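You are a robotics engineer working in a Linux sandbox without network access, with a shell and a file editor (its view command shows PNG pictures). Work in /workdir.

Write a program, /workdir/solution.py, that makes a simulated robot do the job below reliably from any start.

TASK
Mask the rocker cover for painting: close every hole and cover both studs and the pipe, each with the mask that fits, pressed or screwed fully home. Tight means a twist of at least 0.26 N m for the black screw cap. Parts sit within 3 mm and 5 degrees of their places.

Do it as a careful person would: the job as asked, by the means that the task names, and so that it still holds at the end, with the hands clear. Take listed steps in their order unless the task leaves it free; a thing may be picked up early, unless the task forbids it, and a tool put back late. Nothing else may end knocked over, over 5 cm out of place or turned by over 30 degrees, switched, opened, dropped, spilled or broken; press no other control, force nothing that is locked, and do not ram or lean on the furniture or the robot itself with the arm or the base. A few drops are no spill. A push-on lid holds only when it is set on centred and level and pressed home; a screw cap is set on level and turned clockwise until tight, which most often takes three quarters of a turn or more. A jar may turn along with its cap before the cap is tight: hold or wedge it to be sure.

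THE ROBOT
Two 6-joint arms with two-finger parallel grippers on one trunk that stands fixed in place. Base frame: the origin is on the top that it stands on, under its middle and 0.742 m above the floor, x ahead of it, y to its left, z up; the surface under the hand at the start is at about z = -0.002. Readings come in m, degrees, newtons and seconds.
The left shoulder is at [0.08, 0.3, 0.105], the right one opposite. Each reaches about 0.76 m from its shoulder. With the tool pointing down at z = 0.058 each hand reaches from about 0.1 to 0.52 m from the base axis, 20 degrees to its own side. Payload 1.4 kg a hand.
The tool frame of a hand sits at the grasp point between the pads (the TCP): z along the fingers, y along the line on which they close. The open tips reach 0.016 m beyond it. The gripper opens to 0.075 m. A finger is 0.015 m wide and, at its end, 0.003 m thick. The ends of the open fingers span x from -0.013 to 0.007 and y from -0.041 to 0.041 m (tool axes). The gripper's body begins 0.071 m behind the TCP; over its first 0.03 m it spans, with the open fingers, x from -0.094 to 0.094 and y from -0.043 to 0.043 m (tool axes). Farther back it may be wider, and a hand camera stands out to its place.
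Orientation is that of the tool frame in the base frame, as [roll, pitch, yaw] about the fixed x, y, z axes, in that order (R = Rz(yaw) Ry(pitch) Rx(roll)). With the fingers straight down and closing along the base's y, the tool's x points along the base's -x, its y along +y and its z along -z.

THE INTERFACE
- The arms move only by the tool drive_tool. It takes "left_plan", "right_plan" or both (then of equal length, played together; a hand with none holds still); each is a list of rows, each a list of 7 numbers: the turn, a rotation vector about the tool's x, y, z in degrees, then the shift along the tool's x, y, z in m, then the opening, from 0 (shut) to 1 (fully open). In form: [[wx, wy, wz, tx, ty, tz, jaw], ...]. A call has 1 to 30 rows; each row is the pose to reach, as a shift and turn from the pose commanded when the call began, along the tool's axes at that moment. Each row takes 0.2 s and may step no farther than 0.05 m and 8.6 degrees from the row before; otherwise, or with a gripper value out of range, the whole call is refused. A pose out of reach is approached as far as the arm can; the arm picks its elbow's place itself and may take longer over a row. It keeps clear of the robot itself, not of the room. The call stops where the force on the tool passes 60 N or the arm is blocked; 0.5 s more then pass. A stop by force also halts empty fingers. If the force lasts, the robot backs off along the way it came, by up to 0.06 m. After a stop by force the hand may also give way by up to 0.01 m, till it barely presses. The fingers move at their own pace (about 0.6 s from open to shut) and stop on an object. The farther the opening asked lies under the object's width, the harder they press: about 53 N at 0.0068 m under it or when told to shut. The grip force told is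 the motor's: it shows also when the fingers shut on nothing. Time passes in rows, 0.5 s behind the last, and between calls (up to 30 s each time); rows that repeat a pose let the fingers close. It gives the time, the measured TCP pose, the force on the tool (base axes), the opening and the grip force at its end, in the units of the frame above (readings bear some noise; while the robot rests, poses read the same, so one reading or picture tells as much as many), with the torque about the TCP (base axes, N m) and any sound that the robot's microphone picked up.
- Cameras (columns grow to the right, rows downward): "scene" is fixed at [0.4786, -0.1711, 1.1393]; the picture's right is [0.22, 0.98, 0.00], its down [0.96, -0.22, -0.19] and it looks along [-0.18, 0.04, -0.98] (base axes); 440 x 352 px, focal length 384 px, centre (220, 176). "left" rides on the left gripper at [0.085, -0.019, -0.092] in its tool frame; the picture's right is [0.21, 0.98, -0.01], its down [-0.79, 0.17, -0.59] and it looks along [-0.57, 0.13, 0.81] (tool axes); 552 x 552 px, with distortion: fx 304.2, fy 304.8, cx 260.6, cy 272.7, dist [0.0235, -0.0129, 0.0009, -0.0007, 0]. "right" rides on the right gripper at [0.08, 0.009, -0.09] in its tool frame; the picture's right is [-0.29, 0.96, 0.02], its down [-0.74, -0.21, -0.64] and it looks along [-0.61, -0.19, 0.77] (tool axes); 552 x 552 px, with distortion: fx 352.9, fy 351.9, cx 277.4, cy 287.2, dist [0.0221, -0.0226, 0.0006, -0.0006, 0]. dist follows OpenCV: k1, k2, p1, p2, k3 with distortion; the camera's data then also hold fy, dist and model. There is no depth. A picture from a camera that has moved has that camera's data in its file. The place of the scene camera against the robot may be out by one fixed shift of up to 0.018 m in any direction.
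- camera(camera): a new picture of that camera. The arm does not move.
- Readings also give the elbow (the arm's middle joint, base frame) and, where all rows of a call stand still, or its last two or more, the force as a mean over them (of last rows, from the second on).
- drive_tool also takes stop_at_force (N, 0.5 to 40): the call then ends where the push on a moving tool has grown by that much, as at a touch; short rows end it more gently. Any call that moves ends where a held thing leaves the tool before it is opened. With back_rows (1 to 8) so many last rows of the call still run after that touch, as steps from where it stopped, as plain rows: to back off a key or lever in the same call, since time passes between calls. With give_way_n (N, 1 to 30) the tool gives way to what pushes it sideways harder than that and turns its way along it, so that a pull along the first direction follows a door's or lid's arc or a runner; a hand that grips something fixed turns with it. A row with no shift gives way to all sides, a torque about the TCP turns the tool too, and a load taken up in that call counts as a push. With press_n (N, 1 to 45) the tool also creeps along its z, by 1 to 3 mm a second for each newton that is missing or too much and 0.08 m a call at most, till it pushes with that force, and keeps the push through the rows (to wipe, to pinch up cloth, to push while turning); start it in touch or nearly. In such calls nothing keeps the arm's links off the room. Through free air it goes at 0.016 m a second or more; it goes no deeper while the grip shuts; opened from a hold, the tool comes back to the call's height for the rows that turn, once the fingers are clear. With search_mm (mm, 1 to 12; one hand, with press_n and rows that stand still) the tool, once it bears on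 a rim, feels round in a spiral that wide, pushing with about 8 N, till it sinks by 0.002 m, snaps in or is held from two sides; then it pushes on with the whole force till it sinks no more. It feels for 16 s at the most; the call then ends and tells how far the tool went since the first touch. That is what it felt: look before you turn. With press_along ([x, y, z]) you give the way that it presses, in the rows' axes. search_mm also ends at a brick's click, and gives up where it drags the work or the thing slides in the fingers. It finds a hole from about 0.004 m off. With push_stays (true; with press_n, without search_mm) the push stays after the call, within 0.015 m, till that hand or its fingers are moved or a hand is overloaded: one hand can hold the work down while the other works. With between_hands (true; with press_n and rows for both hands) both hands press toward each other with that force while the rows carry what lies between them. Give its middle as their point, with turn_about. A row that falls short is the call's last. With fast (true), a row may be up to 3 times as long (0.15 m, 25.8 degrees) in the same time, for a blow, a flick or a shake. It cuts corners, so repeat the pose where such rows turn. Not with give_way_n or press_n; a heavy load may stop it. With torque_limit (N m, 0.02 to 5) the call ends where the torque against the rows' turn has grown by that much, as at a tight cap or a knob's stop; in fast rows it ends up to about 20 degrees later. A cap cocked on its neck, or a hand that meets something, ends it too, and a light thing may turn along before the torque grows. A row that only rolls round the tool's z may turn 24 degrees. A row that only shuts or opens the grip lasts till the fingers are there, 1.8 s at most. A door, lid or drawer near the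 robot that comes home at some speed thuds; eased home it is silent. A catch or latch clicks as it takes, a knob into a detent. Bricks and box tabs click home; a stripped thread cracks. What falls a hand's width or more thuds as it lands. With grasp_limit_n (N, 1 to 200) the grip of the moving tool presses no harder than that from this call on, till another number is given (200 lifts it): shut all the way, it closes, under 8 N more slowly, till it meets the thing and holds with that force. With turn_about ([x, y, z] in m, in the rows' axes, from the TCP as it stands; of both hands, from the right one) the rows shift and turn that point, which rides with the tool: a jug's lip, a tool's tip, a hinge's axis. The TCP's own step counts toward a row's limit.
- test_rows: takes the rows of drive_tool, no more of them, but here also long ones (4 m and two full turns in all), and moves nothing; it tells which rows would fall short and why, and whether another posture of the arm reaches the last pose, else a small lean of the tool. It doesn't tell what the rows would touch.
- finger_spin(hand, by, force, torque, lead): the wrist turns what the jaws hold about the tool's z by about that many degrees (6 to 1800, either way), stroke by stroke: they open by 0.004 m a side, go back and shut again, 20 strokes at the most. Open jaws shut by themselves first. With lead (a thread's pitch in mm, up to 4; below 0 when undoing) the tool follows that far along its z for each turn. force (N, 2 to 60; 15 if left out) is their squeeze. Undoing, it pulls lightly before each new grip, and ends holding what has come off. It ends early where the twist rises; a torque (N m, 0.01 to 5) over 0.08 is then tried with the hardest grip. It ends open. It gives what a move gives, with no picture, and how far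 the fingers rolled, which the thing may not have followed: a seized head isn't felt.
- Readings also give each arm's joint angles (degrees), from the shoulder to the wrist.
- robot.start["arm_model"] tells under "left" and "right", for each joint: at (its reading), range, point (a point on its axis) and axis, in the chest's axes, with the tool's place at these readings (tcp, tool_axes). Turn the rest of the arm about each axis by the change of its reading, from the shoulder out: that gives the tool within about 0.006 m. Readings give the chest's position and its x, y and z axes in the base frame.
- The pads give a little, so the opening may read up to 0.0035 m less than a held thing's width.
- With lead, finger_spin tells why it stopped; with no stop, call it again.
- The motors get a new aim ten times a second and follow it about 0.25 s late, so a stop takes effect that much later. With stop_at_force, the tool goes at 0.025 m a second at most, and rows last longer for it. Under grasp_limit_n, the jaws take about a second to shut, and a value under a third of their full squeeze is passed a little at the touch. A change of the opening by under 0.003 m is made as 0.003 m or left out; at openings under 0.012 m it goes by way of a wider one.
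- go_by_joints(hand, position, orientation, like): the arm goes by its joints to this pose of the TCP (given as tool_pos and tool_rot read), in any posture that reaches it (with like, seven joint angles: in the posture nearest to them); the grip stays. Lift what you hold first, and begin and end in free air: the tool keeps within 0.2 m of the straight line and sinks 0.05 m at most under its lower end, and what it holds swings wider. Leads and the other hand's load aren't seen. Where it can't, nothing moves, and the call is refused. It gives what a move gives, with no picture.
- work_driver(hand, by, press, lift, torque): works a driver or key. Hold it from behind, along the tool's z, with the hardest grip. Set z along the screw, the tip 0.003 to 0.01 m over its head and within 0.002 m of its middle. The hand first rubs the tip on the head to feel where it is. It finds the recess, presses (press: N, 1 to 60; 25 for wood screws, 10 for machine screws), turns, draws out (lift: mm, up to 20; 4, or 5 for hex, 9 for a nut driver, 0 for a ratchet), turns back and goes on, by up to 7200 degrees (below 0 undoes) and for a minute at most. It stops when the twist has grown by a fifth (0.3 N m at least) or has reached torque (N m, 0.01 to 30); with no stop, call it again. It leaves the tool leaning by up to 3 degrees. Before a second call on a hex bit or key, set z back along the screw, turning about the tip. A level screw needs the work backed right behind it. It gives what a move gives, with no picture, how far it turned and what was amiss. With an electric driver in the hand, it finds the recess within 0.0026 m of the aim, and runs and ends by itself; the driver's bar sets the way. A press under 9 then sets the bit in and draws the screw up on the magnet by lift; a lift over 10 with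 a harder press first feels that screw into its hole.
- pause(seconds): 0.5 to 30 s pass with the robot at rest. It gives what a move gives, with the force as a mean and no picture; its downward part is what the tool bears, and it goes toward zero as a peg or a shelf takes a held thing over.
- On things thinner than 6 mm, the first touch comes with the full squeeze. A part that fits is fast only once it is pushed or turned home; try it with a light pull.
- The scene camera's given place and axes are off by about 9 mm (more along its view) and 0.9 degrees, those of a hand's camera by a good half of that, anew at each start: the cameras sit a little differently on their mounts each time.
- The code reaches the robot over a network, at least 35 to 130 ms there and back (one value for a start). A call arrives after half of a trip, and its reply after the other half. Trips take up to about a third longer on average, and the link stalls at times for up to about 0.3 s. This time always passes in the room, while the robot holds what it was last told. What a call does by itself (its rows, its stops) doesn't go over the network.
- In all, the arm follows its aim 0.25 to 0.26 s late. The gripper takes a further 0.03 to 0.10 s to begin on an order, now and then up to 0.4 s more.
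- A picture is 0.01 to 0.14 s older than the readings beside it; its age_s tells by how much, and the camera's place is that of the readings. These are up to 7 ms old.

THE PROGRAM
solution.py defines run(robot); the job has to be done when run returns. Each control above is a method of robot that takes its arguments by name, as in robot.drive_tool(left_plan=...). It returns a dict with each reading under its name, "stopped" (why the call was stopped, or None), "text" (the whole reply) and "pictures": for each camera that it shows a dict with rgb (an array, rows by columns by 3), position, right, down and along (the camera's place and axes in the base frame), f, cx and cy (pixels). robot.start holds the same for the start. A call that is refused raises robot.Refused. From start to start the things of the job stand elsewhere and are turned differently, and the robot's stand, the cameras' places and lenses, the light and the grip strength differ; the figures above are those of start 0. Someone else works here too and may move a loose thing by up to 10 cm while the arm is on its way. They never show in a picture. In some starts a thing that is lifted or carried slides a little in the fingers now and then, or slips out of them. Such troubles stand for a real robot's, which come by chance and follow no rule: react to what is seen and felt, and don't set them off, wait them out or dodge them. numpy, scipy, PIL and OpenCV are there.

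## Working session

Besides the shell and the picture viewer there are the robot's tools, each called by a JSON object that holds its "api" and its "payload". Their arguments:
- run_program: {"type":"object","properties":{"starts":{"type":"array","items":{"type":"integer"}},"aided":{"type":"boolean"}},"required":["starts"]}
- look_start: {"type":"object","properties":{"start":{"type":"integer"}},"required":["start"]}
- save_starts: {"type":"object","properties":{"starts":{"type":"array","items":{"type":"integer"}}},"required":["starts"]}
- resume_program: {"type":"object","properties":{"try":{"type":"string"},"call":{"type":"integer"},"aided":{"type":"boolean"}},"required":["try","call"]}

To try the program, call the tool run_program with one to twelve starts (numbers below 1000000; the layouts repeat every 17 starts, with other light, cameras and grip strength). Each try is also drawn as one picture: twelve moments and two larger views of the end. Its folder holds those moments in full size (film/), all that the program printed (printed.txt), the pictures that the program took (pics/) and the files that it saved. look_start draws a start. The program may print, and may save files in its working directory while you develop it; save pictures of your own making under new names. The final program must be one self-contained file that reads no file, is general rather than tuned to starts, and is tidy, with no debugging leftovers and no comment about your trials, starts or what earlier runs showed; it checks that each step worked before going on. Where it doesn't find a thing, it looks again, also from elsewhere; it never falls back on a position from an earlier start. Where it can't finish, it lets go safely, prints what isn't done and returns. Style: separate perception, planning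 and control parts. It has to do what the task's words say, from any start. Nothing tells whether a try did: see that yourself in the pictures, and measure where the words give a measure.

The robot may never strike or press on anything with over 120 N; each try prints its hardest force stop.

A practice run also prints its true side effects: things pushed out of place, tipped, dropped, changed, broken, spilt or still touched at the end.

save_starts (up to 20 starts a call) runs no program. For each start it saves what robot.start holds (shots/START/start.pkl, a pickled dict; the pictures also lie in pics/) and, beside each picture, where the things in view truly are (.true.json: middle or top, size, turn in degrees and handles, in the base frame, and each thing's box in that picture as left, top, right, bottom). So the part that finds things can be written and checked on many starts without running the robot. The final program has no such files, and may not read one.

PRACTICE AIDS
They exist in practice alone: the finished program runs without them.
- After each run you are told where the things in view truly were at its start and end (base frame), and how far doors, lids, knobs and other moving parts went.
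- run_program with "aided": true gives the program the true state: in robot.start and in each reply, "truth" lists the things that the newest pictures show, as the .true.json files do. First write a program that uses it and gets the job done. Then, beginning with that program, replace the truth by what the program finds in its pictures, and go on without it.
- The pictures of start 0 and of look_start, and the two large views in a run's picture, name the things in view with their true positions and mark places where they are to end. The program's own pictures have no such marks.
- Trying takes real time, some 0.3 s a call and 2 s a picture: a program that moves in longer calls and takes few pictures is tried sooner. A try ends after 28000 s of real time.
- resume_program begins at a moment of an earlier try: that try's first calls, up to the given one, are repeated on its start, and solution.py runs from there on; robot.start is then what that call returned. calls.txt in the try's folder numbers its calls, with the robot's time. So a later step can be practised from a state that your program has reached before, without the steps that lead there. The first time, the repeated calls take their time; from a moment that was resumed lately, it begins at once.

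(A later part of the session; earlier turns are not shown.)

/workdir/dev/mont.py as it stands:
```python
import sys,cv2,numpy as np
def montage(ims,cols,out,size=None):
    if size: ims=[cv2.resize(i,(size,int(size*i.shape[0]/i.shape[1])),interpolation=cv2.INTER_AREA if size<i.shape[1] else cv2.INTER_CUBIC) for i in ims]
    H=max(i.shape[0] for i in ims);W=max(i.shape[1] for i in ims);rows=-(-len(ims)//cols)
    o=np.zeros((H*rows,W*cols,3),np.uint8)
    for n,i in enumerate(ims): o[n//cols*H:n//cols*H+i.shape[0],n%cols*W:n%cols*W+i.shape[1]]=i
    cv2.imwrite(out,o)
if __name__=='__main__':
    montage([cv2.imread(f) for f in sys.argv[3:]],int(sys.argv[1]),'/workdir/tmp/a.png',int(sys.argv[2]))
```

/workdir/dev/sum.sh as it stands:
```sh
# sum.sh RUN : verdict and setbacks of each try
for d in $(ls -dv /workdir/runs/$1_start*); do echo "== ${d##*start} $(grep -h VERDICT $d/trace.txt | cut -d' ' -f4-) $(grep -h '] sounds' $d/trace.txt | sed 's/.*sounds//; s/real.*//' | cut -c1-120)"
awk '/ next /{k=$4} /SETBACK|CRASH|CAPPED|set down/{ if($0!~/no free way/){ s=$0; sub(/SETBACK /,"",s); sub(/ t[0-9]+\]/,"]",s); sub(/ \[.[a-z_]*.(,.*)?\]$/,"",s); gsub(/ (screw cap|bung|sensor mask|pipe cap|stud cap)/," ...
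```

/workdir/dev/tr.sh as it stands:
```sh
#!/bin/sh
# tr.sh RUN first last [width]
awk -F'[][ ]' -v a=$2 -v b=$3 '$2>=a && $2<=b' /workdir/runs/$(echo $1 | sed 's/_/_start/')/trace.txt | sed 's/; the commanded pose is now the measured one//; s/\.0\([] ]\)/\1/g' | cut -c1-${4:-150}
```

{"api": "run_program", "payload": {"starts": [0,4,7,8,9,10,11,13,14,16], "aided": true}}

```text
start 0: the program ran to its end; ended at 1075 s after 816 calls; force stops 0; side effects: none; picture: runs/026_start0/film.png
truly, at the start (base frame, m): blue bung middle [0.585, -0.381, 0.017], turned -116.0 degrees; blue bung middle [0.201, -0.465, 0.017], turned 77.0 degrees; blue bung middle [0.374, 0.296, 0.017], turned -54.0 degrees; blue bung middle [0.464, 0.235, 0.017], turned -74.0 degrees; yellow bung middle [0.441, -0.514, 0.025], turned 136.0 degrees; yellow bung middle [0.5, -0.144, 0.008], turned 76.0 degrees; yellow bung middle [0.499, -0.275, 0.007], turned 26.0 degrees; yellow bung middle [0.251, 0.058, 0.011], turned 103.0 degrees; green stud cap middle [0.371, -0.442, 0.034], turned 142.0 degrees; green stud cap middle [0.276, 0.223, 0.034], turned -140.0 degrees; red pipe cap middle [0.337, 0.207, 0.037], turned -1.0 degrees; black screw cap middle [0.407, -0.634, 0.015], turned -171.0 degrees; orange sensor mask middle [0.244, 0.305, 0.014], turned 166.0 degrees; mask board middle [0.384, -0.516, 0.01], turned 111.0 degrees; mask board middle [0.302, 0.173, 0.01], turned 88.0 degrees; rocker cover middle [0.346, -0.165, 0.044], turned 100.0 degrees
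truly, at the end (base frame, m): blue bung middle [0.368, -0.292, 0.06], turned -102.0 degrees; blue bung middle [0.353, -0.207, 0.06], turned 135.0 degrees; blue bung middle [0.339, -0.122, 0.06], turned -103.0 degrees; blue bung middle [0.325, -0.037, 0.06], turned -113.0 degrees; yellow bung middle [0.407, -0.001, 0.058], turned -151.0 degrees; yellow bung middle [0.457, -0.298, 0.059], turned 114.0 degrees; yellow bung middle [0.235, -0.03, 0.058], turned 47.0 degrees; yellow bung middle [0.285, -0.327, 0.058], turned -39.0 degrees; green stud cap middle [0.376, -0.072, 0.071], turned -159.0 degrees; red pipe cap middle [0.277, -0.012, 0.072], turned -34.0 degrees; black screw cap middle [0.319, -0.256, 0.074], turned 161.0 degrees; orange sensor mask middle [0.289, -0.086, 0.059], turned 99.0 degrees; mask board middle [0.384, -0.516, 0.01], turned 111.0 degrees

start 4: the program ran to its end; ended at 1562 s after 1203 calls; force stops 0; side effects: none; picture: runs/026_start4/film.png
truly, at the start (base frame, m): blue bung middle [0.225, -0.44, 0.011], turned 36.0 degrees; blue bung middle [0.189, -0.624, 0.011], turned -88.0 degrees; blue bung middle [0.19, -0.07, 0.011], turned 34.0 degrees; blue bung middle [0.354, 0.086, 0.011], turned -38.0 degrees; yellow bung middle [0.208, -0.269, 0.002], turned 106.0 degrees; yellow bung middle [0.113, 0.018, 0.002], turned 151.0 degrees; yellow bung middle [0.525, -0.427, 0.002], turned -60.0 degrees; yellow bung middle [0.085, -0.055, 0.002], turned 167.0 degrees; green stud cap middle [0.392, -0.471, 0.025], turned 11.0 degrees; red pipe cap middle [0.339, 0.254, 0.028], turned 156.0 degrees; black screw cap middle [0.266, -0.514, 0.009], turned -180.0 degrees; orange sensor mask middle [0.541,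 0.095, 0.008], turned 74.0 degrees; mask board middle [0.327, 0.19, 0.005], turned 110.0 degrees; mask board middle [0.382, -0.509, 0.005], turned 95.0 degrees; rocker cover middle [0.349, -0.159, 0.034], turned 96.0 degrees
truly, at the end (base frame, m): blue bung middle [0.354, -0.197, 0.048], turned 80.0 degrees; blue bung middle [0.346, -0.122, 0.048], turned 154.0 degrees; blue bung middle [0.362, -0.271, 0.048], turned -18.0 degrees; blue bung middle [0.338, -0.048, 0.048], turned -56.0 degrees; yellow bung middle [0.411, -0.021, 0.046], turned -2.0 degrees; yellow bung middle [0.26, -0.037, 0.046], turned -28.0 degrees; yellow bung middle [0.439, -0.281, 0.046], turned -15.0 degrees; red pipe cap middle [0.297, -0.024, 0.058], turned 101.0 degrees; black screw cap middle [0.337, -0.386, 0.009], turned -73.0 degrees; orange sensor mask middle [0.304, -0.089, 0.047], turned 96.0 degrees; mask board middle [0.382, -0.511, 0.005], turned 96.0 degrees

start 7: the program ran to its end; ended at 1197 s after 883 calls; force stops 0; side effects: none; picture: runs/026_start7/film.png
truly, at the start (base frame, m): blue bung middle [0.344, -0.447, 0.015], turned -87.0 degrees; blue bung middle [0.142, -0.577, 0.015], turned 121.0 degrees; blue bung middle [0.497, -0.025, 0.015], turned -50.0 degrees; blue bung middle [0.129, -0.085, 0.015], turned -112.0 degrees; yellow bung middle [0.483, -0.354, 0.005], turned -82.0 degrees; yellow bung middle [0.45, 0.161, 0.005], turned -31.0 degrees; yellow bung middle [0.451, -0.606, 0.005], turned -48.0 degrees; yellow bung middle [0.171, -0.15, 0.005], turned 164.0 degrees; red pipe cap middle [0.388, 0.171, 0.033], turned 46.0 degrees; black screw cap middle [0.22, -0.506, 0.013], turned -147.0 degrees; orange sensor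 mask middle [0.112, 0.098, 0.011], turned -91.0 degrees; rocker cover middle [0.322, -0.209, 0.04], turned 92.0 degrees; mask board middle [0.334, 0.139, 0.008], turned 95.0 degrees; mask board middle [0.341, -0.543, 0.008], turned 86.0 degrees
truly, at the end (base frame, m): blue bung middle [0.324, -0.25, 0.056], turned -67.0 degrees; blue bung middle [0.321, -0.167, 0.056], turned -147.0 degrees; blue bung middle [0.328, -0.332, 0.056], turned -90.0 degrees; blue bung middle [0.318, -0.085, 0.056], turned -81.0 degrees; yellow bung middle [0.4, -0.062, 0.054], turned 78.0 degrees; yellow bung middle [0.412, -0.349, 0.054], turned -53.0 degrees; yellow bung middle [0.234, -0.068, 0.054], turned 104.0 degrees; yellow bung middle [0.246, -0.355, 0.054], turned -76.0 degrees; green stud cap middle [0.363, -0.125, 0.066], turned 57.0 degrees; red pipe cap middle [0.276, -0.056, 0.067], turned 20.0 degrees; black screw cap middle [0.286, -0.292, 0.069], turned -89.0 degrees; orange sensor mask middle [0.279, -0.128, 0.055], turned 93.0 degrees; mask board middle [0.341, -0.543, 0.008], turned 86.0 degrees

start 8: the program ran to its end; ended at 1319 s after 938 calls; force stops 0; side effects: none; picture: runs/026_start8/film.png
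truly, at the start (base frame, m): blue bung middle [0.039, -0.52, 0.016], turned 132.0 degrees; blue bung middle [0.049, -0.425, 0.016], turned 92.0 degrees; blue bung middle [0.219, 0.024, 0.016], turned -80.0 degrees; blue bung middle [0.099, -0.081, 0.016], turned -110.0 degrees; yellow bung middle [0.404, -0.414, 0.008], turned -12.0 degrees; yellow bung middle [0.181, -0.078, 0.008], turned 121.0 degrees; yellow bung middle [0.213, -0.605, 0.017], turned -68.0 degrees; yellow bung middle [0.451, -0.064, 0.008], turned -46.0 degrees; red pipe cap middle [0.395, 0.169, 0.034], turned -65.0 degrees; black screw cap middle [0.216, -0.721, 0.015], turned -47.0 degrees; orange sensor mask middle [0.102, 0.046, 0.013], turned 37.0 degrees; rocker cover middle [0.295, -0.25, 0.04], turned 81.0 degrees; mask board middle [0.377, 0.102, 0.01], turned 111.0 degrees; mask board middle [0.283, -0.613, 0.01], turned 42.0 degrees
truly, at the end (base frame, m): blue bung middle [0.276, -0.364, 0.055], turned -167.0 degrees; blue bung middle [0.302, -0.213, 0.055], turned -151.0 degrees; blue bung middle [0.289, -0.289, 0.055], turned -140.0 degrees; blue bung middle [0.315, -0.138, 0.055], turned -71.0 degrees; yellow bung middle [0.349, -0.396, 0.053], turned 11.0 degrees; yellow bung middle [0.196, -0.37, 0.053], turned 49.0 degrees; yellow bung middle [0.241, -0.106, 0.053], turned 108.0 degrees; green stud cap middle [0.348, -0.182, 0.064], turned 133.0 degrees; green stud cap middle [0.322, -0.333, 0.064], turned 126.0 degrees; red pipe cap middle [0.282, -0.103, 0.065], turned -114.0 degrees; black screw cap middle [0.246, -0.32, 0.067], turned 79.0 degrees; orange sensor mask middle [0.27, -0.169, 0.054], turned 82.0 degrees; mask board middle [0.284, -0.613, 0.01], turned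 42.0 degrees; rocker cover middle [0.295, -0.251, 0.04], turned 80.0 degrees

start 9: the program ran to its end; ended at 1137 s after 915 calls; force stops 0; side effects: none; picture: runs/026_start9/film.png
truly, at the start (base frame, m): blue bung middle [0.456, 0.021, 0.014], turned -169.0 degrees; blue bung middle [0.596, -0.077, 0.014], turned -153.0 degrees; blue bung middle [0.508, 0.233, 0.014], turned -102.0 degrees; blue bung middle [0.086, 0.453, 0.014], turned 53.0 degrees; yellow bung middle [0.214, -0.069, 0.005], turned -85.0 degrees; yellow bung middle [0.408, 0.564, 0.005], turned 80.0 degrees; yellow bung middle [0.052, -0.054, 0.005], turned -149.0 degrees; yellow bung middle [0.373, 0.613, 0.005], turned 93.0 degrees; green stud cap middle [0.355, 0.481, 0.028], turned 9.0 degrees; red pipe cap middle [0.403, 0.481, 0.03], turned 58.0 degrees; black screw cap middle [0.19, -0.261, 0.012], turned -166.0 degrees; orange sensor mask middle [0.625, 0.401, 0.011], turned 90.0 degrees; mask board middle [0.313, -0.169, 0.008], turned 84.0 degrees; mask board middle [0.365, 0.442, 0.008], turned 86.0 degrees
truly, at the end (base frame, m): blue bung middle [0.339, 0.27, 0.051], turned 177.0 degrees; blue bung middle [0.322, 0.048, 0.051], turned -162.0 degrees; blue bung middle [0.333, 0.196, 0.051], turned -143.0 degrees; blue bung middle [0.328, 0.122, 0.051], turned -56.0 degrees; yellow bung middle [0.415, 0.282, 0.049], turned -17.0 degrees; yellow bung middle [0.265, 0.293, 0.049], turned 51.0 degrees; yellow bung middle [0.396, 0.024, 0.049], turned 55.0 degrees; yellow bung middle [0.246, 0.035, 0.049], turned 29.0 degrees; green stud cap middle [0.375, 0.23, 0.059], turned -30.0 degrees; red pipe cap middle [0.304, 0.3, 0.061], turned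 3.0 degrees; black screw cap middle [0.289, 0.087, 0.063], turned 75.0 degrees; orange sensor mask middle [0.299, 0.235, 0.049], turned 87.0 degrees; mask board middle [0.365, 0.442, 0.008], turned 86.0 degrees

start 10: the program ran to its end; ended at 1170 s after 906 calls; force stops 0; side effects: none; picture: runs/026_start10/film.png
truly, at the start (base frame, m): blue bung middle [0.12, -0.161, 0.013], turned -81.0 degrees; blue bung middle [0.559, -0.514, 0.013], turned 17.0 degrees; blue bung middle [0.077, 0.058, 0.013], turned -18.0 degrees; blue bung middle [0.421, 0.164, 0.013], turned -153.0 degrees; yellow bung middle [0.481, 0.212, 0.004], turned 22.0 degrees; yellow bung middle [0.351, -0.624, 0.004], turned 78.0 degrees; yellow bung middle [0.297, 0.315, 0.004], turned -58.0 degrees; green stud cap middle [0.311, -0.458, 0.03], turned 93.0 degrees; red pipe cap middle [0.372, -0.438, 0.032], turned 129.0 degrees; black screw cap middle [0.193, -0.457, 0.011], turned 64.0 degrees; orange sensor mask middle [0.48, 0.284, 0.01], turned 70.0 degrees; mask board middle [0.341, -0.499, 0.006], turned 100.0 degrees; mask board middle [0.266, 0.164, 0.006], turned 99.0 degrees; rocker cover middle [0.301, -0.156, 0.039], turned 97.0 degrees
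truly, at the end (base frame, m): blue bung middle [0.307, -0.198, 0.056], turned -111.0 degrees; blue bung middle [0.317, -0.282, 0.056], turned 63.0 degrees; blue bung middle [0.296, -0.114, 0.056], turned 106.0 degrees; blue bung middle [0.286, -0.03, 0.056], turned 169.0 degrees; yellow bung middle [0.198, -0.02, 0.054], turned -35.0 degrees; yellow bung middle [0.405, -0.292, 0.054], turned -104.0 degrees; yellow bung middle [0.235, -0.313, 0.054], turned -70.0 degrees; green stud cap middle [0.335, -0.066, 0.066], turned -78.0 degrees; green stud cap middle [0.356, -0.234, 0.066], turned 132.0 degrees; red pipe cap middle [0.24, -0.004, 0.067], turned -160.0 degrees; black screw cap middle [0.271, -0.245, 0.069], turned -18.0 degrees; orange sensor mask middle [0.249, -0.077, 0.054], turned 96.0 degrees; mask board middle [0.341, -0.499, 0.006], turned 100.0 degrees

start 11: the program ran to its end; ended at 1447 s after 1198 calls; force stops 0; side effects: none; picture: runs/026_start11/film.png
truly, at the start (base frame, m): blue bung middle [0.501, -0.563, 0.01], turned 59.0 degrees; blue bung middle [0.205, -0.395, 0.01], turned 147.0 degrees; blue bung middle [0.094, -0.093, 0.01], turned 145.0 degrees; blue bung middle [0.386, 0.243, 0.01], turned -148.0 degrees; yellow bung middle [0.497, -0.403, 0.001], turned 65.0 degrees; yellow bung middle [0.086, 0.176, 0.001], turned 94.0 degrees; yellow bung middle [0.497, -0.258, 0.001], turned 63.0 degrees; yellow bung middle [0.142, -0.158, 0.001], turned -85.0 degrees; green stud cap middle [0.286, -0.482, 0.024], turned 61.0 degrees; red pipe cap middle [0.355, 0.16, 0.027], turned 129.0 degrees; black screw cap middle [0.22, -0.631, 0.008], turned -87.0 degrees; orange sensor mask middle [0.486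, 0.05, 0.007], turned -174.0 degrees; mask board middle [0.319, -0.528, 0.004], turned 100.0 degrees; mask board middle [0.308, 0.132, 0.004], turned 93.0 degrees; rocker cover middle [0.334, -0.195, 0.033], turned 94.0 degrees
truly, at the end (base frame, m): blue bung middle [0.337, -0.232, 0.047], turned 108.0 degrees; blue bung middle [0.342, -0.307, 0.047], turned 174.0 degrees; blue bung middle [0.327, -0.082, 0.047], turned -169.0 degrees; blue bung middle [0.332, -0.157, 0.047], turned 156.0 degrees; yellow bung middle [0.401, -0.058, 0.045], turned 58.0 degrees; yellow bung middle [0.419, -0.32, 0.045], turned -62.0 degrees; yellow bung middle [0.25, -0.068, 0.045], turned 10.0 degrees; yellow bung middle [0.267, -0.331, 0.045], turned -115.0 degrees; green stud cap middle [0.379, -0.267, 0.056], turned 96.0 degrees; green stud cap middle [0.369, -0.117, 0.056], turned 27.0 degrees; red pipe cap middle [0.288, -0.056, 0.058], turned 100.0 degrees; black screw cap middle [0.303, -0.272, 0.059], turned 20.0 degrees; orange sensor mask middle [0.292, -0.122, 0.046], turned 93.0 degrees; mask board middle [0.318, -0.528, 0.004], turned 100.0 degrees

start 13: the program ran to its end; ended at 2228 s after 1704 calls; force stops 0; side effects: none; picture: runs/026_start13/film.png
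truly, at the start (base frame, m): blue bung middle [0.564, -0.158, 0.014], turned -134.0 degrees; blue bung middle [0.192, -0.42, 0.014], turned -14.0 degrees; blue bung middle [0.132, 0.174, 0.014], turned -165.0 degrees; blue bung middle [0.491, 0.011, 0.014], turned 16.0 degrees; yellow bung middle [0.345, -0.608, 0.005], turned -147.0 degrees; yellow bung middle [0.407, 0.193, 0.005], turned 25.0 degrees; yellow bung middle [0.408, -0.631, 0.005], turned -31.0 degrees; yellow bung middle [0.235, 0.063, 0.005], turned -137.0 degrees; green stud cap middle [0.284, 0.145, 0.029], turned -23.0 degrees; green stud cap middle [0.379, -0.492, 0.029], turned -74.0 degrees; red pipe cap middle [0.348, -0.519, 0.031], turned 160.0 degrees; black screw cap middle [0.517, -0.454, 0.012], turned 12.0 degrees; orange sensor mask middle [0.136, -0.099, 0.011], turned 27.0 degrees; mask board middle [0.28, 0.168, 0.007], turned -84.0 degrees; mask board middle [0.378, -0.453, 0.007], turned -74.0 degrees; rocker cover middle [0.322, -0.159, 0.038], turned 99.0 degrees
truly, at the end (base frame, m): blue bung middle [0.327, -0.198, 0.053], turned -115.0 degrees; blue bung middle [0.338, -0.275, 0.053], turned 21.0 degrees; blue bung middle [0.316, -0.121, 0.053], turned -7.0 degrees; blue bung middle [0.305, -0.044, 0.053], turned -1.0 degrees; yellow bung middle [0.345, -0.608, 0.005], turned -147.0 degrees; yellow bung middle [0.407, 0.193, 0.005], turned 25.0 degrees; yellow bung middle [0.408, -0.631, 0.005], turned -31.0 degrees; yellow bung middle [0.235, 0.063, 0.005], turned -137.0 degrees; green stud cap middle [0.284, 0.145, 0.029], turned -23.0 degrees; red pipe cap middle [0.156, -0.024, 0.01], turned -148.0 degrees; black screw cap middle [0.295, -0.242, 0.065], turned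 114.0 degrees; orange sensor mask middle [0.272, -0.088, 0.052], turned 98.0 degrees; mask board middle [0.378, -0.453, 0.007], turned -74.0 degrees

start 14: the program ran to its end; ended at 1295 s after 952 calls; force stops 0; side effects: none; picture: runs/026_start14/film.png
truly, at the start (base frame, m): blue bung middle [0.048, -0.134, 0.015], turned -110.0 degrees; blue bung middle [0.133, 0.036, 0.015], turned -19.0 degrees; blue bung middle [0.544, 0.384, 0.015], turned -8.0 degrees; blue bung middle [0.161, 0.5, 0.015], turned -122.0 degrees; yellow bung middle [0.16, -0.028, 0.006], turned -82.0 degrees; yellow bung middle [0.448, 0.153, 0.006], turned 17.0 degrees; yellow bung middle [0.416, 0.002, 0.006], turned -30.0 degrees; yellow bung middle [0.475, 0.635, 0.006], turned 48.0 degrees; green stud cap middle [0.454, 0.573, 0.031], turned -26.0 degrees; red pipe cap middle [0.506, 0.581, 0.034], turned 132.0 degrees; black screw cap middle [0.367, -0.193, 0.013], turned 50.0 degrees; orange sensor mask middle [0.269, 0.644, 0.012], turned 47.0 degrees; mask board middle [0.426, 0.534, 0.008], turned 73.0 degrees; mask board middle [0.247, -0.119, 0.008], turned 77.0 degrees; rocker cover middle [0.323, 0.191, 0.041], turned 76.0 degrees
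truly, at the end (base frame, m): blue bung middle [0.292, 0.069, 0.057], turned -122.0 degrees; blue bung middle [0.354, 0.312, 0.057], turned 49.0 degrees; blue bung middle [0.333, 0.231, 0.057], turned 5.0 degrees; blue bung middle [0.313, 0.15, 0.057], turned 155.0 degrees; yellow bung middle [0.441, 0.311, 0.055], turned 36.0 degrees; yellow bung middle [0.277, 0.353, 0.055], turned 172.0 degrees; green stud cap middle [0.386, 0.26, 0.067], turned -23.0 degrees; red pipe cap middle [0.321, 0.352, 0.069], turned 81.0 degrees; black screw cap middle [0.263, 0.119, 0.071], turned -17.0 degrees; orange sensor mask middle [0.303, 0.281, 0.056], turned 75.0 degrees; mask board middle [0.426, 0.534, 0.008], turned 73.0 degrees

start 16: the program ran to its end; ended at 1332 s after 984 calls; force stops 1, the hardest at 60 N; side effects: none; picture: runs/026_start16/film.png
truly, at the start (base frame, m): blue bung middle [0.501, -0.31, 0.013], turned 32.0 degrees; blue bung middle [0.519, -0.43, 0.013], turned 32.0 degrees; blue bung middle [0.174, -0.173, 0.013], turned -124.0 degrees; blue bung middle [0.503, -0.009, 0.013], turned 45.0 degrees; yellow bung middle [0.234, -0.446, 0.003], turned -108.0 degrees; yellow bung middle [0.466, 0.145, 0.004], turned 154.0 degrees; yellow bung middle [0.175, -0.587, 0.003], turned -97.0 degrees; yellow bung middle [0.262, 0.118, 0.003], turned 161.0 degrees; green stud cap middle [0.325, -0.632, 0.028], turned -26.0 degrees; red pipe cap middle [0.271, -0.626, 0.031], turned 8.0 degrees; black screw cap middle [0.17, -0.488, 0.011], turned -96.0 degrees; orange sensor mask middle [0.255, 0.294, 0.009], turned -86.0 degrees; rocker cover middle [0.338, -0.175, 0.037], turned 85.0 degrees; mask board middle [0.366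, 0.159, 0.006], turned -95.0 degrees; mask board middle [0.323, -0.565, 0.006], turned -83.0 degrees
truly, at the end (base frame, m): blue bung middle [0.328, -0.295, 0.053], turned 8.0 degrees; blue bung middle [0.335, -0.215, 0.053], turned 33.0 degrees; blue bung middle [0.341, -0.136, 0.053], turned -138.0 degrees; blue bung middle [0.348, -0.056, 0.053], turned 29.0 degrees; yellow bung middle [0.246, -0.308, 0.051], turned -49.0 degrees; yellow bung middle [0.431, -0.043, 0.051], turned 37.0 degrees; yellow bung middle [0.407, -0.322, 0.051], turned 97.0 degrees; yellow bung middle [0.269, -0.029, 0.051], turned 4.0 degrees; green stud cap middle [0.387, -0.099, 0.062], turned 78.0 degrees; green stud cap middle [0.373, -0.259, 0.062], turned 6.0 degrees; red pipe cap middle [0.311, -0.023, 0.064], turned 143.0 degrees; black screw cap middle [0.292, -0.252, 0.066], turned -54.0 degrees; orange sensor mask middle [0.305, -0.092, 0.051], turned 85.0 degrees; mask board middle [0.323, -0.565, 0.006], turned -83.0 degrees
```

```bash
cd /workdir; sh dev/sum.sh 026
```

```text
== 0 0 t=1065 bla-0.1 blu-0.0 blu-0.0 blu-0.0 blu-0.0 ora+0.3 red-1.0 gre+1.3 gre+1.3 yel+1.1 yel+0.1 yel+0.1 yel+0.1  [] 
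== 4 1 t=1551 bla-!? blu+0.2 blu+0.2 blu+0.2 blu+0.2 ora+0.3 red-1.0 gre+0.8 gre+0.8 yel+0.1 yel+0.1 yel+0.1 yel+0.1  [] 
[270] blue stopped in row 6 (right hand): the held thing left the tool; [274] blue it has slipped out of the fingers; [277] black absent; [280] blue absent; [467] green stopped in row 6 (right hand): the held thing left the too; [471] green it has slipped out of the fingers; [489] black stopped in row 7 (right hand): the held thing left the too; [493] black it has slipped out of the fingers; [496] black absent; [499] black absent; [546] black absent; [728] black absent; 
== 7 0 t=1186 bla-0.5 blu-0.1 blu-0.1 blu-0.1 blu-0.1 ora+0.1 red-1.4 gre+0.7 gre+0.7 yel-0.0 yel-0.0 yel-0.0 yel-0.0  [] 
[96] black absent; [99] black absent; 
== 8 0 t=1310 bla-0.8 blu-0.3 blu-0.3 blu-0.3 blu-0.3 ora-0.1 red-1.8 gre+0.1 gre+0.1 yel-0.4 yel-0.4 yel-0.4 yel-0.4  [] 
[93] black absent; [308] orange absent; [651] yellow its pose stays unclear; [868] orange its pose stays unclear; 
== 9 0 t=1126 bla+0.7 blu+0.8 blu+0.8 blu+0.8 blu+0.8 ora-0.1 red-0.3 gre+0.4 gre+0.4 yel+0.6 yel+0.6 yel+0.6 yel+0.6  [] 
== 10 0 t=1147 bla-0.6 blu+0.2 blu+0.2 blu+0.2 blu+0.2 ora-0.6 red-1.5 gre+0.7 gre+0.7 yel+0.3 yel+0.3 yel+0.3 yel+0.3  [] 
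[95] black absent; [98] black absent; [136] black absent; [217] blue absent; [690] black absent; [698] black absent; 
== 11 0 t=1437 bla-0.3 blu-0.1 blu-0.1 blu-0.1 blu-0.1 ora+0.0 red-0.4 gre+0.5 gre+0.5 yel-0.2 yel-0.2 yel-0.2 yel-0.2  [] 
[95] black absent; [98] black absent; [349] set down blue [177.7 32.6 17.0]; [876] yellow absent; [933] yellow the arm fell short; [1007] yellow the arm fell short; [1027] yellow absent; [1039] yellow the arm fell short; [1110] yellow the arm fell short; [1119] set down yellow [195.0 38.1 6.6]; 
== 13 7 t=2211 bla-0.9 blu-0.2 blu-0.2 blu-0.2 blu-0.2 ora+0.0 red-!? gre-!? gre-!? yel-!? yel-!? yel-!? yel-!?  [] 
[425] set down red [148.2 -3.3 13.2]; [447] set down red [158.6 -11.7 13.8]; [467] set down red [155.1 -7.4 13.8]; [487] set down red [130.0 -2.2 13.5]; [510] set down red [164.6 -7.6 13.4]; [530] set down red [133.3 -3.7 13.4]; [552] set down red [129.3 1.9 13.6]; [574] set down red [119.4 1.6 13.2]; [599] set down red [155.5 -4.6 13.2]; [622] set down red [127.9 0.2 13.6]; [642] set down red [132.3 -2.1 13.3]; [666] set down red [159.5 -7.0 13.8]; 
== 14 0 t=1285 bla+0.3 blu-0.1 blu-0.1 blu-0.1 blu-0.1 ora+0.2 red-0.6 gre+0.5 gre+0.5 yel-0.0 yel-0.0 yel-0.0 yel-0.0  [] 
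[570] green absent; [573] green absent; [606] yellow it is not offered as planned; [788] yellow it is not offered as planned; 
== 16 0 t=1321 bla+0.2 blu+0.2 blu+0.2 blu+0.2 blu+0.2 ora-0.6 red-0.8 gre+0.2 gre+0.2 yel+0.2 yel+0.2 yel+0.2 yel+0.2  [] 
[95] black absent; [98] black absent; [437] set down orange [185.5 -26.2 15.3]; [880] yellow absent; [906] set down yellow [175.7 -23.0 4.8]; 
```

```bash
cd /workdir; sh dev/tr.sh 026_13 380 470 200
```

```text
[380 t465] examine #37 orange [140.4 -84.1 14.8] tilt 19 ov 0.99/1.57 0
[380 t465] plan right 1.04 0 25.7 10 [56 5 122 57 -6 31]
[383 t468] examine #38 orange [140.2 -83.9 15.1] tilt 19 ov 0.99/1.58 0
[386 t475] grip [0.7 -0.1 -0.4] 11.7 10.9 58.9
[388 t476] held #39 orange tilt 21 ov 0.99/1.36 [-0.9 -0 -0.1 -2.1 0.8 -0.1]
[391 t480] held #40 orange tilt 1 ov 0.97/1.29 [0 0.1 -0 0.4 -0.9 -0.6]
[397 t486] held #41 orange tilt 2 ov 0.98/1.27 [-0.1 -0.1 1.3 0.5 -0.6 0.7]
[397 t486] entry [0 0] [-0.5 0.1 -12.2] 2 true 0.053 3
[398] press 6/-0.8 12/-1.8/snap
[404 t498] seated #42 orange tilt 1 ov 0.97/1.50 [-0.2 0.2 0.2]
[404 t498] next red pipe cap [355.2 -505.9 33.5] 0.122 1
[407 t502] examine #43 red [350.5 -507.4 35.9] tilt 1 ov 0.99/1.59 21.5
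[407 t502] plan right 14.1 0 34.5 0 [-40 27 87 64 3 44]
[410 t508] examine #44 red [350.9 -507.3 35.1] tilt 0 ov 0.99/1.62 21.5
[415 t517] stopped stopped in row 3 (right hand): the held thing left the tool []
[417 t518] grip [1 -0.2 0.5] 20.5 16 9
[419 t520] held #45 red tilt 0 ov 0.95/1.19 [-1.1 -0.1 -0.4 -0.1 -0 -0.1]
[425 t531] set down red pipe cap [148.2 -3.3 13.2]
[428 t536] next red pipe cap [148.2 -3.3 13.2] 0 1
[431 t538] examine #46 red [147.5 -4.3 14.7] tilt 1 ov 0.99/1.51 0
[431 t538] plan right 14 0 34.5 0 [74 17 106 55 1 0]
[434 t540] examine #47 red [147.7 -4.5 14.5] tilt 1 ov 0.99/1.57 0
[438 t548] stopped stopped in row 3 (right hand): the held thing left the tool []
[440 t550] grip [-0.5 -0.2 0.9] 20.5 16 10.2
[442 t552] held #48 red tilt 0 ov 0.99/1.22 [-0.4 0 0.1 0.3 0.6 0]
[447 t559] set down red pipe cap [158.6 -11.7 13.8]
[450 t564] next red pipe cap [158.6 -11.7 13.8] 0 1
[453 t566] examine #49 red [158.5 -12 14.7] tilt 1 ov 0.99/1.55 0
[453 t566] plan right 14 0 34.5 0 [71 16 107 54 2 1]
[456 t570] examine #50 red [158.5 -12.3 14.3] tilt 1 ov 0.99/1.57 0
[460 t578] grip [-0.4 -0.4 -0.8] 20.5 15.4 11.4
[462 t580] held #51 red tilt 0 ov 1.00/1.21 [-0.1 -0.1 0.3 -0.2 0.5 -0.1]
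[467 t586] set down red pipe cap [155.1 -7.4 13.8]
[470 t591] next red pipe cap [155.1 -7.4 13.8] 0 1
```

```bash
cd /workdir && grep -n "black\|search" runs/026_start4/trace.txt | cut -c1-170 | head -70; cat runs/026_start4/printed.txt | tail -5
```

```text
55:[274 t363] next black screw cap [274.4 -530.1 12.0] 0.0446 1
56:[277 t365] SETBACK black screw cap there is no such mask where it seemed to be ['pick', 'examine']
123:[471 t608] next black screw cap [234.0 -476.1 12.0] 0.0705 1
124:[474 t611] examine #63 black [232.5 -482.9 16.1] tilt 4 ov 0.93/1.48 0
126:[477 t614] examine #64 black [233.4 -483.3 15.1] tilt 2 ov 0.96/1.54 0
128:[483 t623] held #65 black tilt 3 ov 0.95/1.32 [0.4 -0.3 0.1 -0.4 0.8 0.7]
130:[489 t631] SETBACK black screw cap stopped in row 7 (right hand): the held thing left the tool; the commanded pose is now the measured one ['advance', 'insert', 'brin
131:[490 t631] held #66 black tilt 48 ov 0.10/-0.35 [0.3 -0.7 -2.4 0.7 -44.2 0.0]
132:[493 t633] SETBACK black screw cap it has slipped out of the fingers ['advance', 'see_held']
133:[493 t633] next black screw cap [334.2 -309.9 59.6] 0 1
134:[496 t636] examine #67 black [297.0 -309.9 70.8] tilt 73 ov 0.38/0.48 49.6
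135:[496 t636] SETBACK black screw cap there is no such mask where it seemed to be ['pick', 'examine']
136:[496 t636] next black screw cap [-51.1 92.7 12.0] 0.812 1
137:[499 t642] SETBACK black screw cap there is no such mask where it seemed to be ['pick', 'examine']
153:[543 t692] next black screw cap [335.8 -410.2 12.0] 0.27 1
154:[546 t695] examine #77 black [343.2 -409.7 15.4] tilt 3 ov 0.36/0.71 0
155:[546 t695] SETBACK black screw cap there is no such mask where it seemed to be ['pick', 'examine']
248:[725 t890] next black screw cap [343.2 -409.7 15.4] 0.464 2
249:[728 t892] examine #104 black [343.8 -408.9 14.4] tilt 3 ov 0.53/0.97 0
250:[728 t892] SETBACK black screw cap there is no such mask where it seemed to be ['pick', 'examine']
299:[896 t1138] search 80
300:[901 t1146] next black screw cap [769.1 -404.8 12.0] 1.1 1
301:[905 t1152] examine #132 black [782.2 -405.4 16.2] tilt 11 ov 0.31/0.42 0
302:[905 t1152] SETBACK black screw cap there is no such mask where it seemed to be ['pick', 'examine']
303:[905 t1152] search 20
304:[910 t1160] next black screw cap [60.8 161.2 12.0] 1.19 1
305:[913 t1164] examine #133 black [84.4 187.9 37.5] tilt 169 ov 0.43/0.51 20
306:[913 t1164] SETBACK black screw cap there is no such mask where it seemed to be ['pick', 'examine']
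307:[913 t1164] search 130
308:[919 t1177] search [0.2 -0.2 0.0]
309:[922 t1181] search [0.5 -0.2 0.0]
310:[925 t1184] next black screw cap [771.9 -456.5 12.0] 1.49 1
311:[928 t1188] examine #134 black [785.3 -459.7 19.1] tilt 85 ov 0.33/0.42 0
312:[928 t1188] SETBACK black screw cap there is no such mask where it seemed to be ['pick', 'examine']
313:[928 t1188] next black screw cap [343.8 -408.9 14.4] 0.489 3
314:[931 t1192] examine #135 black [344.0 -408.1 15.3] tilt 6 ov 0.52/0.85 0
315:[931 t1192] SETBACK black screw cap there is no such mask where it seemed to be ['pick', 'examine']
316:[931 t1192] search [0.2 0.0 0.0]
317:[935 t1200] next black screw cap [575.1 561.2 12.0] 1.53 1
318:[938 t1204] examine #136 black [605.1 645.5 17.9] tilt 117 ov 0.35/0.50 0
319:[938 t1204] SETBACK black screw cap there is no such mask where it seemed to be ['pick', 'examine']
320:[938 t1204] next black screw cap [14.3 -8.7 12.0] 1.59 1
321:[942 t1212] examine #137 black [21.0 -4.2 18.2] tilt 32 ov 0.38/0.57 0
322:[942 t1212] SETBACK black screw cap there is no such mask where it seemed to be ['pick', 'examine']
323:[942 t1212] search [0.5 0.0 0.0]
324:[945 t1217] search [0.2 -0.4 0.0]
325:[948 t1220] next black screw cap [295.1 413.8 12.0] 1.71 1
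326:[951 t1224] examine #138 black [189.3 426.9 15.7] tilt 31 ov 0.62/0.87 0
327:[951 t1224] SETBACK black screw cap there is no such mask where it seemed to be ['pick', 'examine']
328:[951 t1224] next black screw cap [309.5 -310.4 18.6] 1.78 1
329:[954 t1228] examine #139 black [322.1 -354.2 66.0] tilt 41 ov 0.49/0.28 49.6
330:[954 t1228] SETBACK black screw cap there is no such mask where it seemed to be ['pick', 'examine']
331:[954 t1228] search [0.5 -0.4 0.0]
332:[957 t1233] search [0.1 -0.2 0.0]
333:[961 t1238] search [0.1 -0.4 0.0]
342:[971 t1244] SETBACK search no free way ['look_around', 'go_viewing', 'go', 'travel']
343:[974 t1247] next black screw cap [79.6 -296.1 32.0] 1.67 1
348:[978 t1247] SETBACK black screw cap no free way ['pick', 'go_viewing', 'go', 'travel']
349:[981 t1250] examine #140 black [93.9 -297.8 40.3] tilt 130 ov 0.40/0.62 20
350:[981 t1250] SETBACK black screw cap there is no such mask where it seemed to be ['pick', 'examine']
351:[981 t1250] next black screw cap [183.4 -331.9 12.0] 0.7 1
352:[987 t1262] SETBACK black screw cap there is no such mask where it seemed to be ['pick', 'examine']
353:[987 t1262] next black screw cap [331.7 -394.5 18.6] 1.18 1
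354:[990 t1265] examine #141 black [334.0 -393.3 23.7] tilt 151 ov 0.24/0.38 6.55
355:[990 t1265] SETBACK black screw cap there is no such mask where it seemed to be ['pick', 'examine']
356:[990 t1265] next black screw cap [315.4 -361.4 61.6] 1.45 1
357:[993 t1269] examine #142 black [305.5 -358.6 70.7] tilt 97 ov 0.36/0.41 49.6
358:[993 t1269] SETBACK black screw cap there is no such mask where it seemed to be ['pick', 'examine']
359:[993 t1269] next black screw cap [334.0 -393.3 23.7] 0.444 2
360:[996 t1273] examine #143 black [304.5 -378.1 48.9] tilt 97 ov 0.68/0.64 20.6
```

```bash
cd /workdir && cat dev/fit.py dev/show.py dev/rp.py; python3 dev/fit.py 300 4 026_4 77 104 135 141 142 143 63 67
```

```text
# fit.py SIZE COLS RUN n[:view] ... [RUN n ...] -> tmp/a.png with these fits
import sys,pickle,cv2; sys.path.insert(0,'/workdir/dev')
from mont import montage
ims=[]
for a in sys.argv[3:]:
    if '_' in a: F=pickle.load(open('/workdir/runs/'+a.replace('_','_start')+'/fits.pkl','rb')); continue
    a=a.split(':'); V=F[int(a[0])]; ims+=[cv2.imdecode(v,1) for v in ([V[int(a[1])]] if len(a)>1 else V)]
montage(ims,int(sys.argv[2]),'/workdir/tmp/a.png',int(sys.argv[1]))
# show.py RUN SIZE COLS call[:zoom[:u,v]] ...  -> tmp/a.png with the pictures of these calls
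import sys; sys.path.insert(0,'/workdir/dev')
from lab import *
import glob
run='/workdir/runs/'+sys.argv[1].replace('_','_start'); L=stream(run+'/log.pkl'); ims=[]; S=int(sys.argv[2])
for a in sys.argv[4:]:
    a=a.split(':'); n=int(a[0])
    while L[n][0]!='camera': n-=1
    im=list(unpacked(L[n][2])['pictures'].values())[0]['rgb'][...,::-1]; z=S/im.shape[1]*(float(a[1]) if len(a)>1 else 1)
    c=np.array(eval(a[2])) if len(a)>2 else np.array(im.shape[1::-1])/2
    im=cv2.warpAffine((255*(im/255.)**.8).astype('u1'),np.c_[np.eye(2)*z,S/2-z*c],(S,S),flags=cv2.INTER_CUBIC)
    cv2.putText(im,f"{n} {L[n][1]['camera']}",(2,13),0,.45,(0,0,0),3); cv2.putText(im,f"{n} {L[n][1]['camera']}",(2,13),0,.45,(255,255,255)); ims.append(im)
montage(ims,int(sys.argv[3]),'/workdir/tmp/a.png')
# replay a run up to a call; gives the Cell
import sys; sys.path.insert(0,'/workdir/dev')
from lab import *
import core
def replay(run,upto):
    TRACE[0]=lambda *a:0; core.print=lambda *a:0; S={}; init=core.Cell.__init__
    def init2(C,*a): init(C,*a); S['C']=C
    core.Cell.__init__=init2
    try: core.run(Replay(run.replace('_','_start'),upto))
    except End as e: print('ended',e); S['C'].tb=e.__traceback__
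    return S['C']
```

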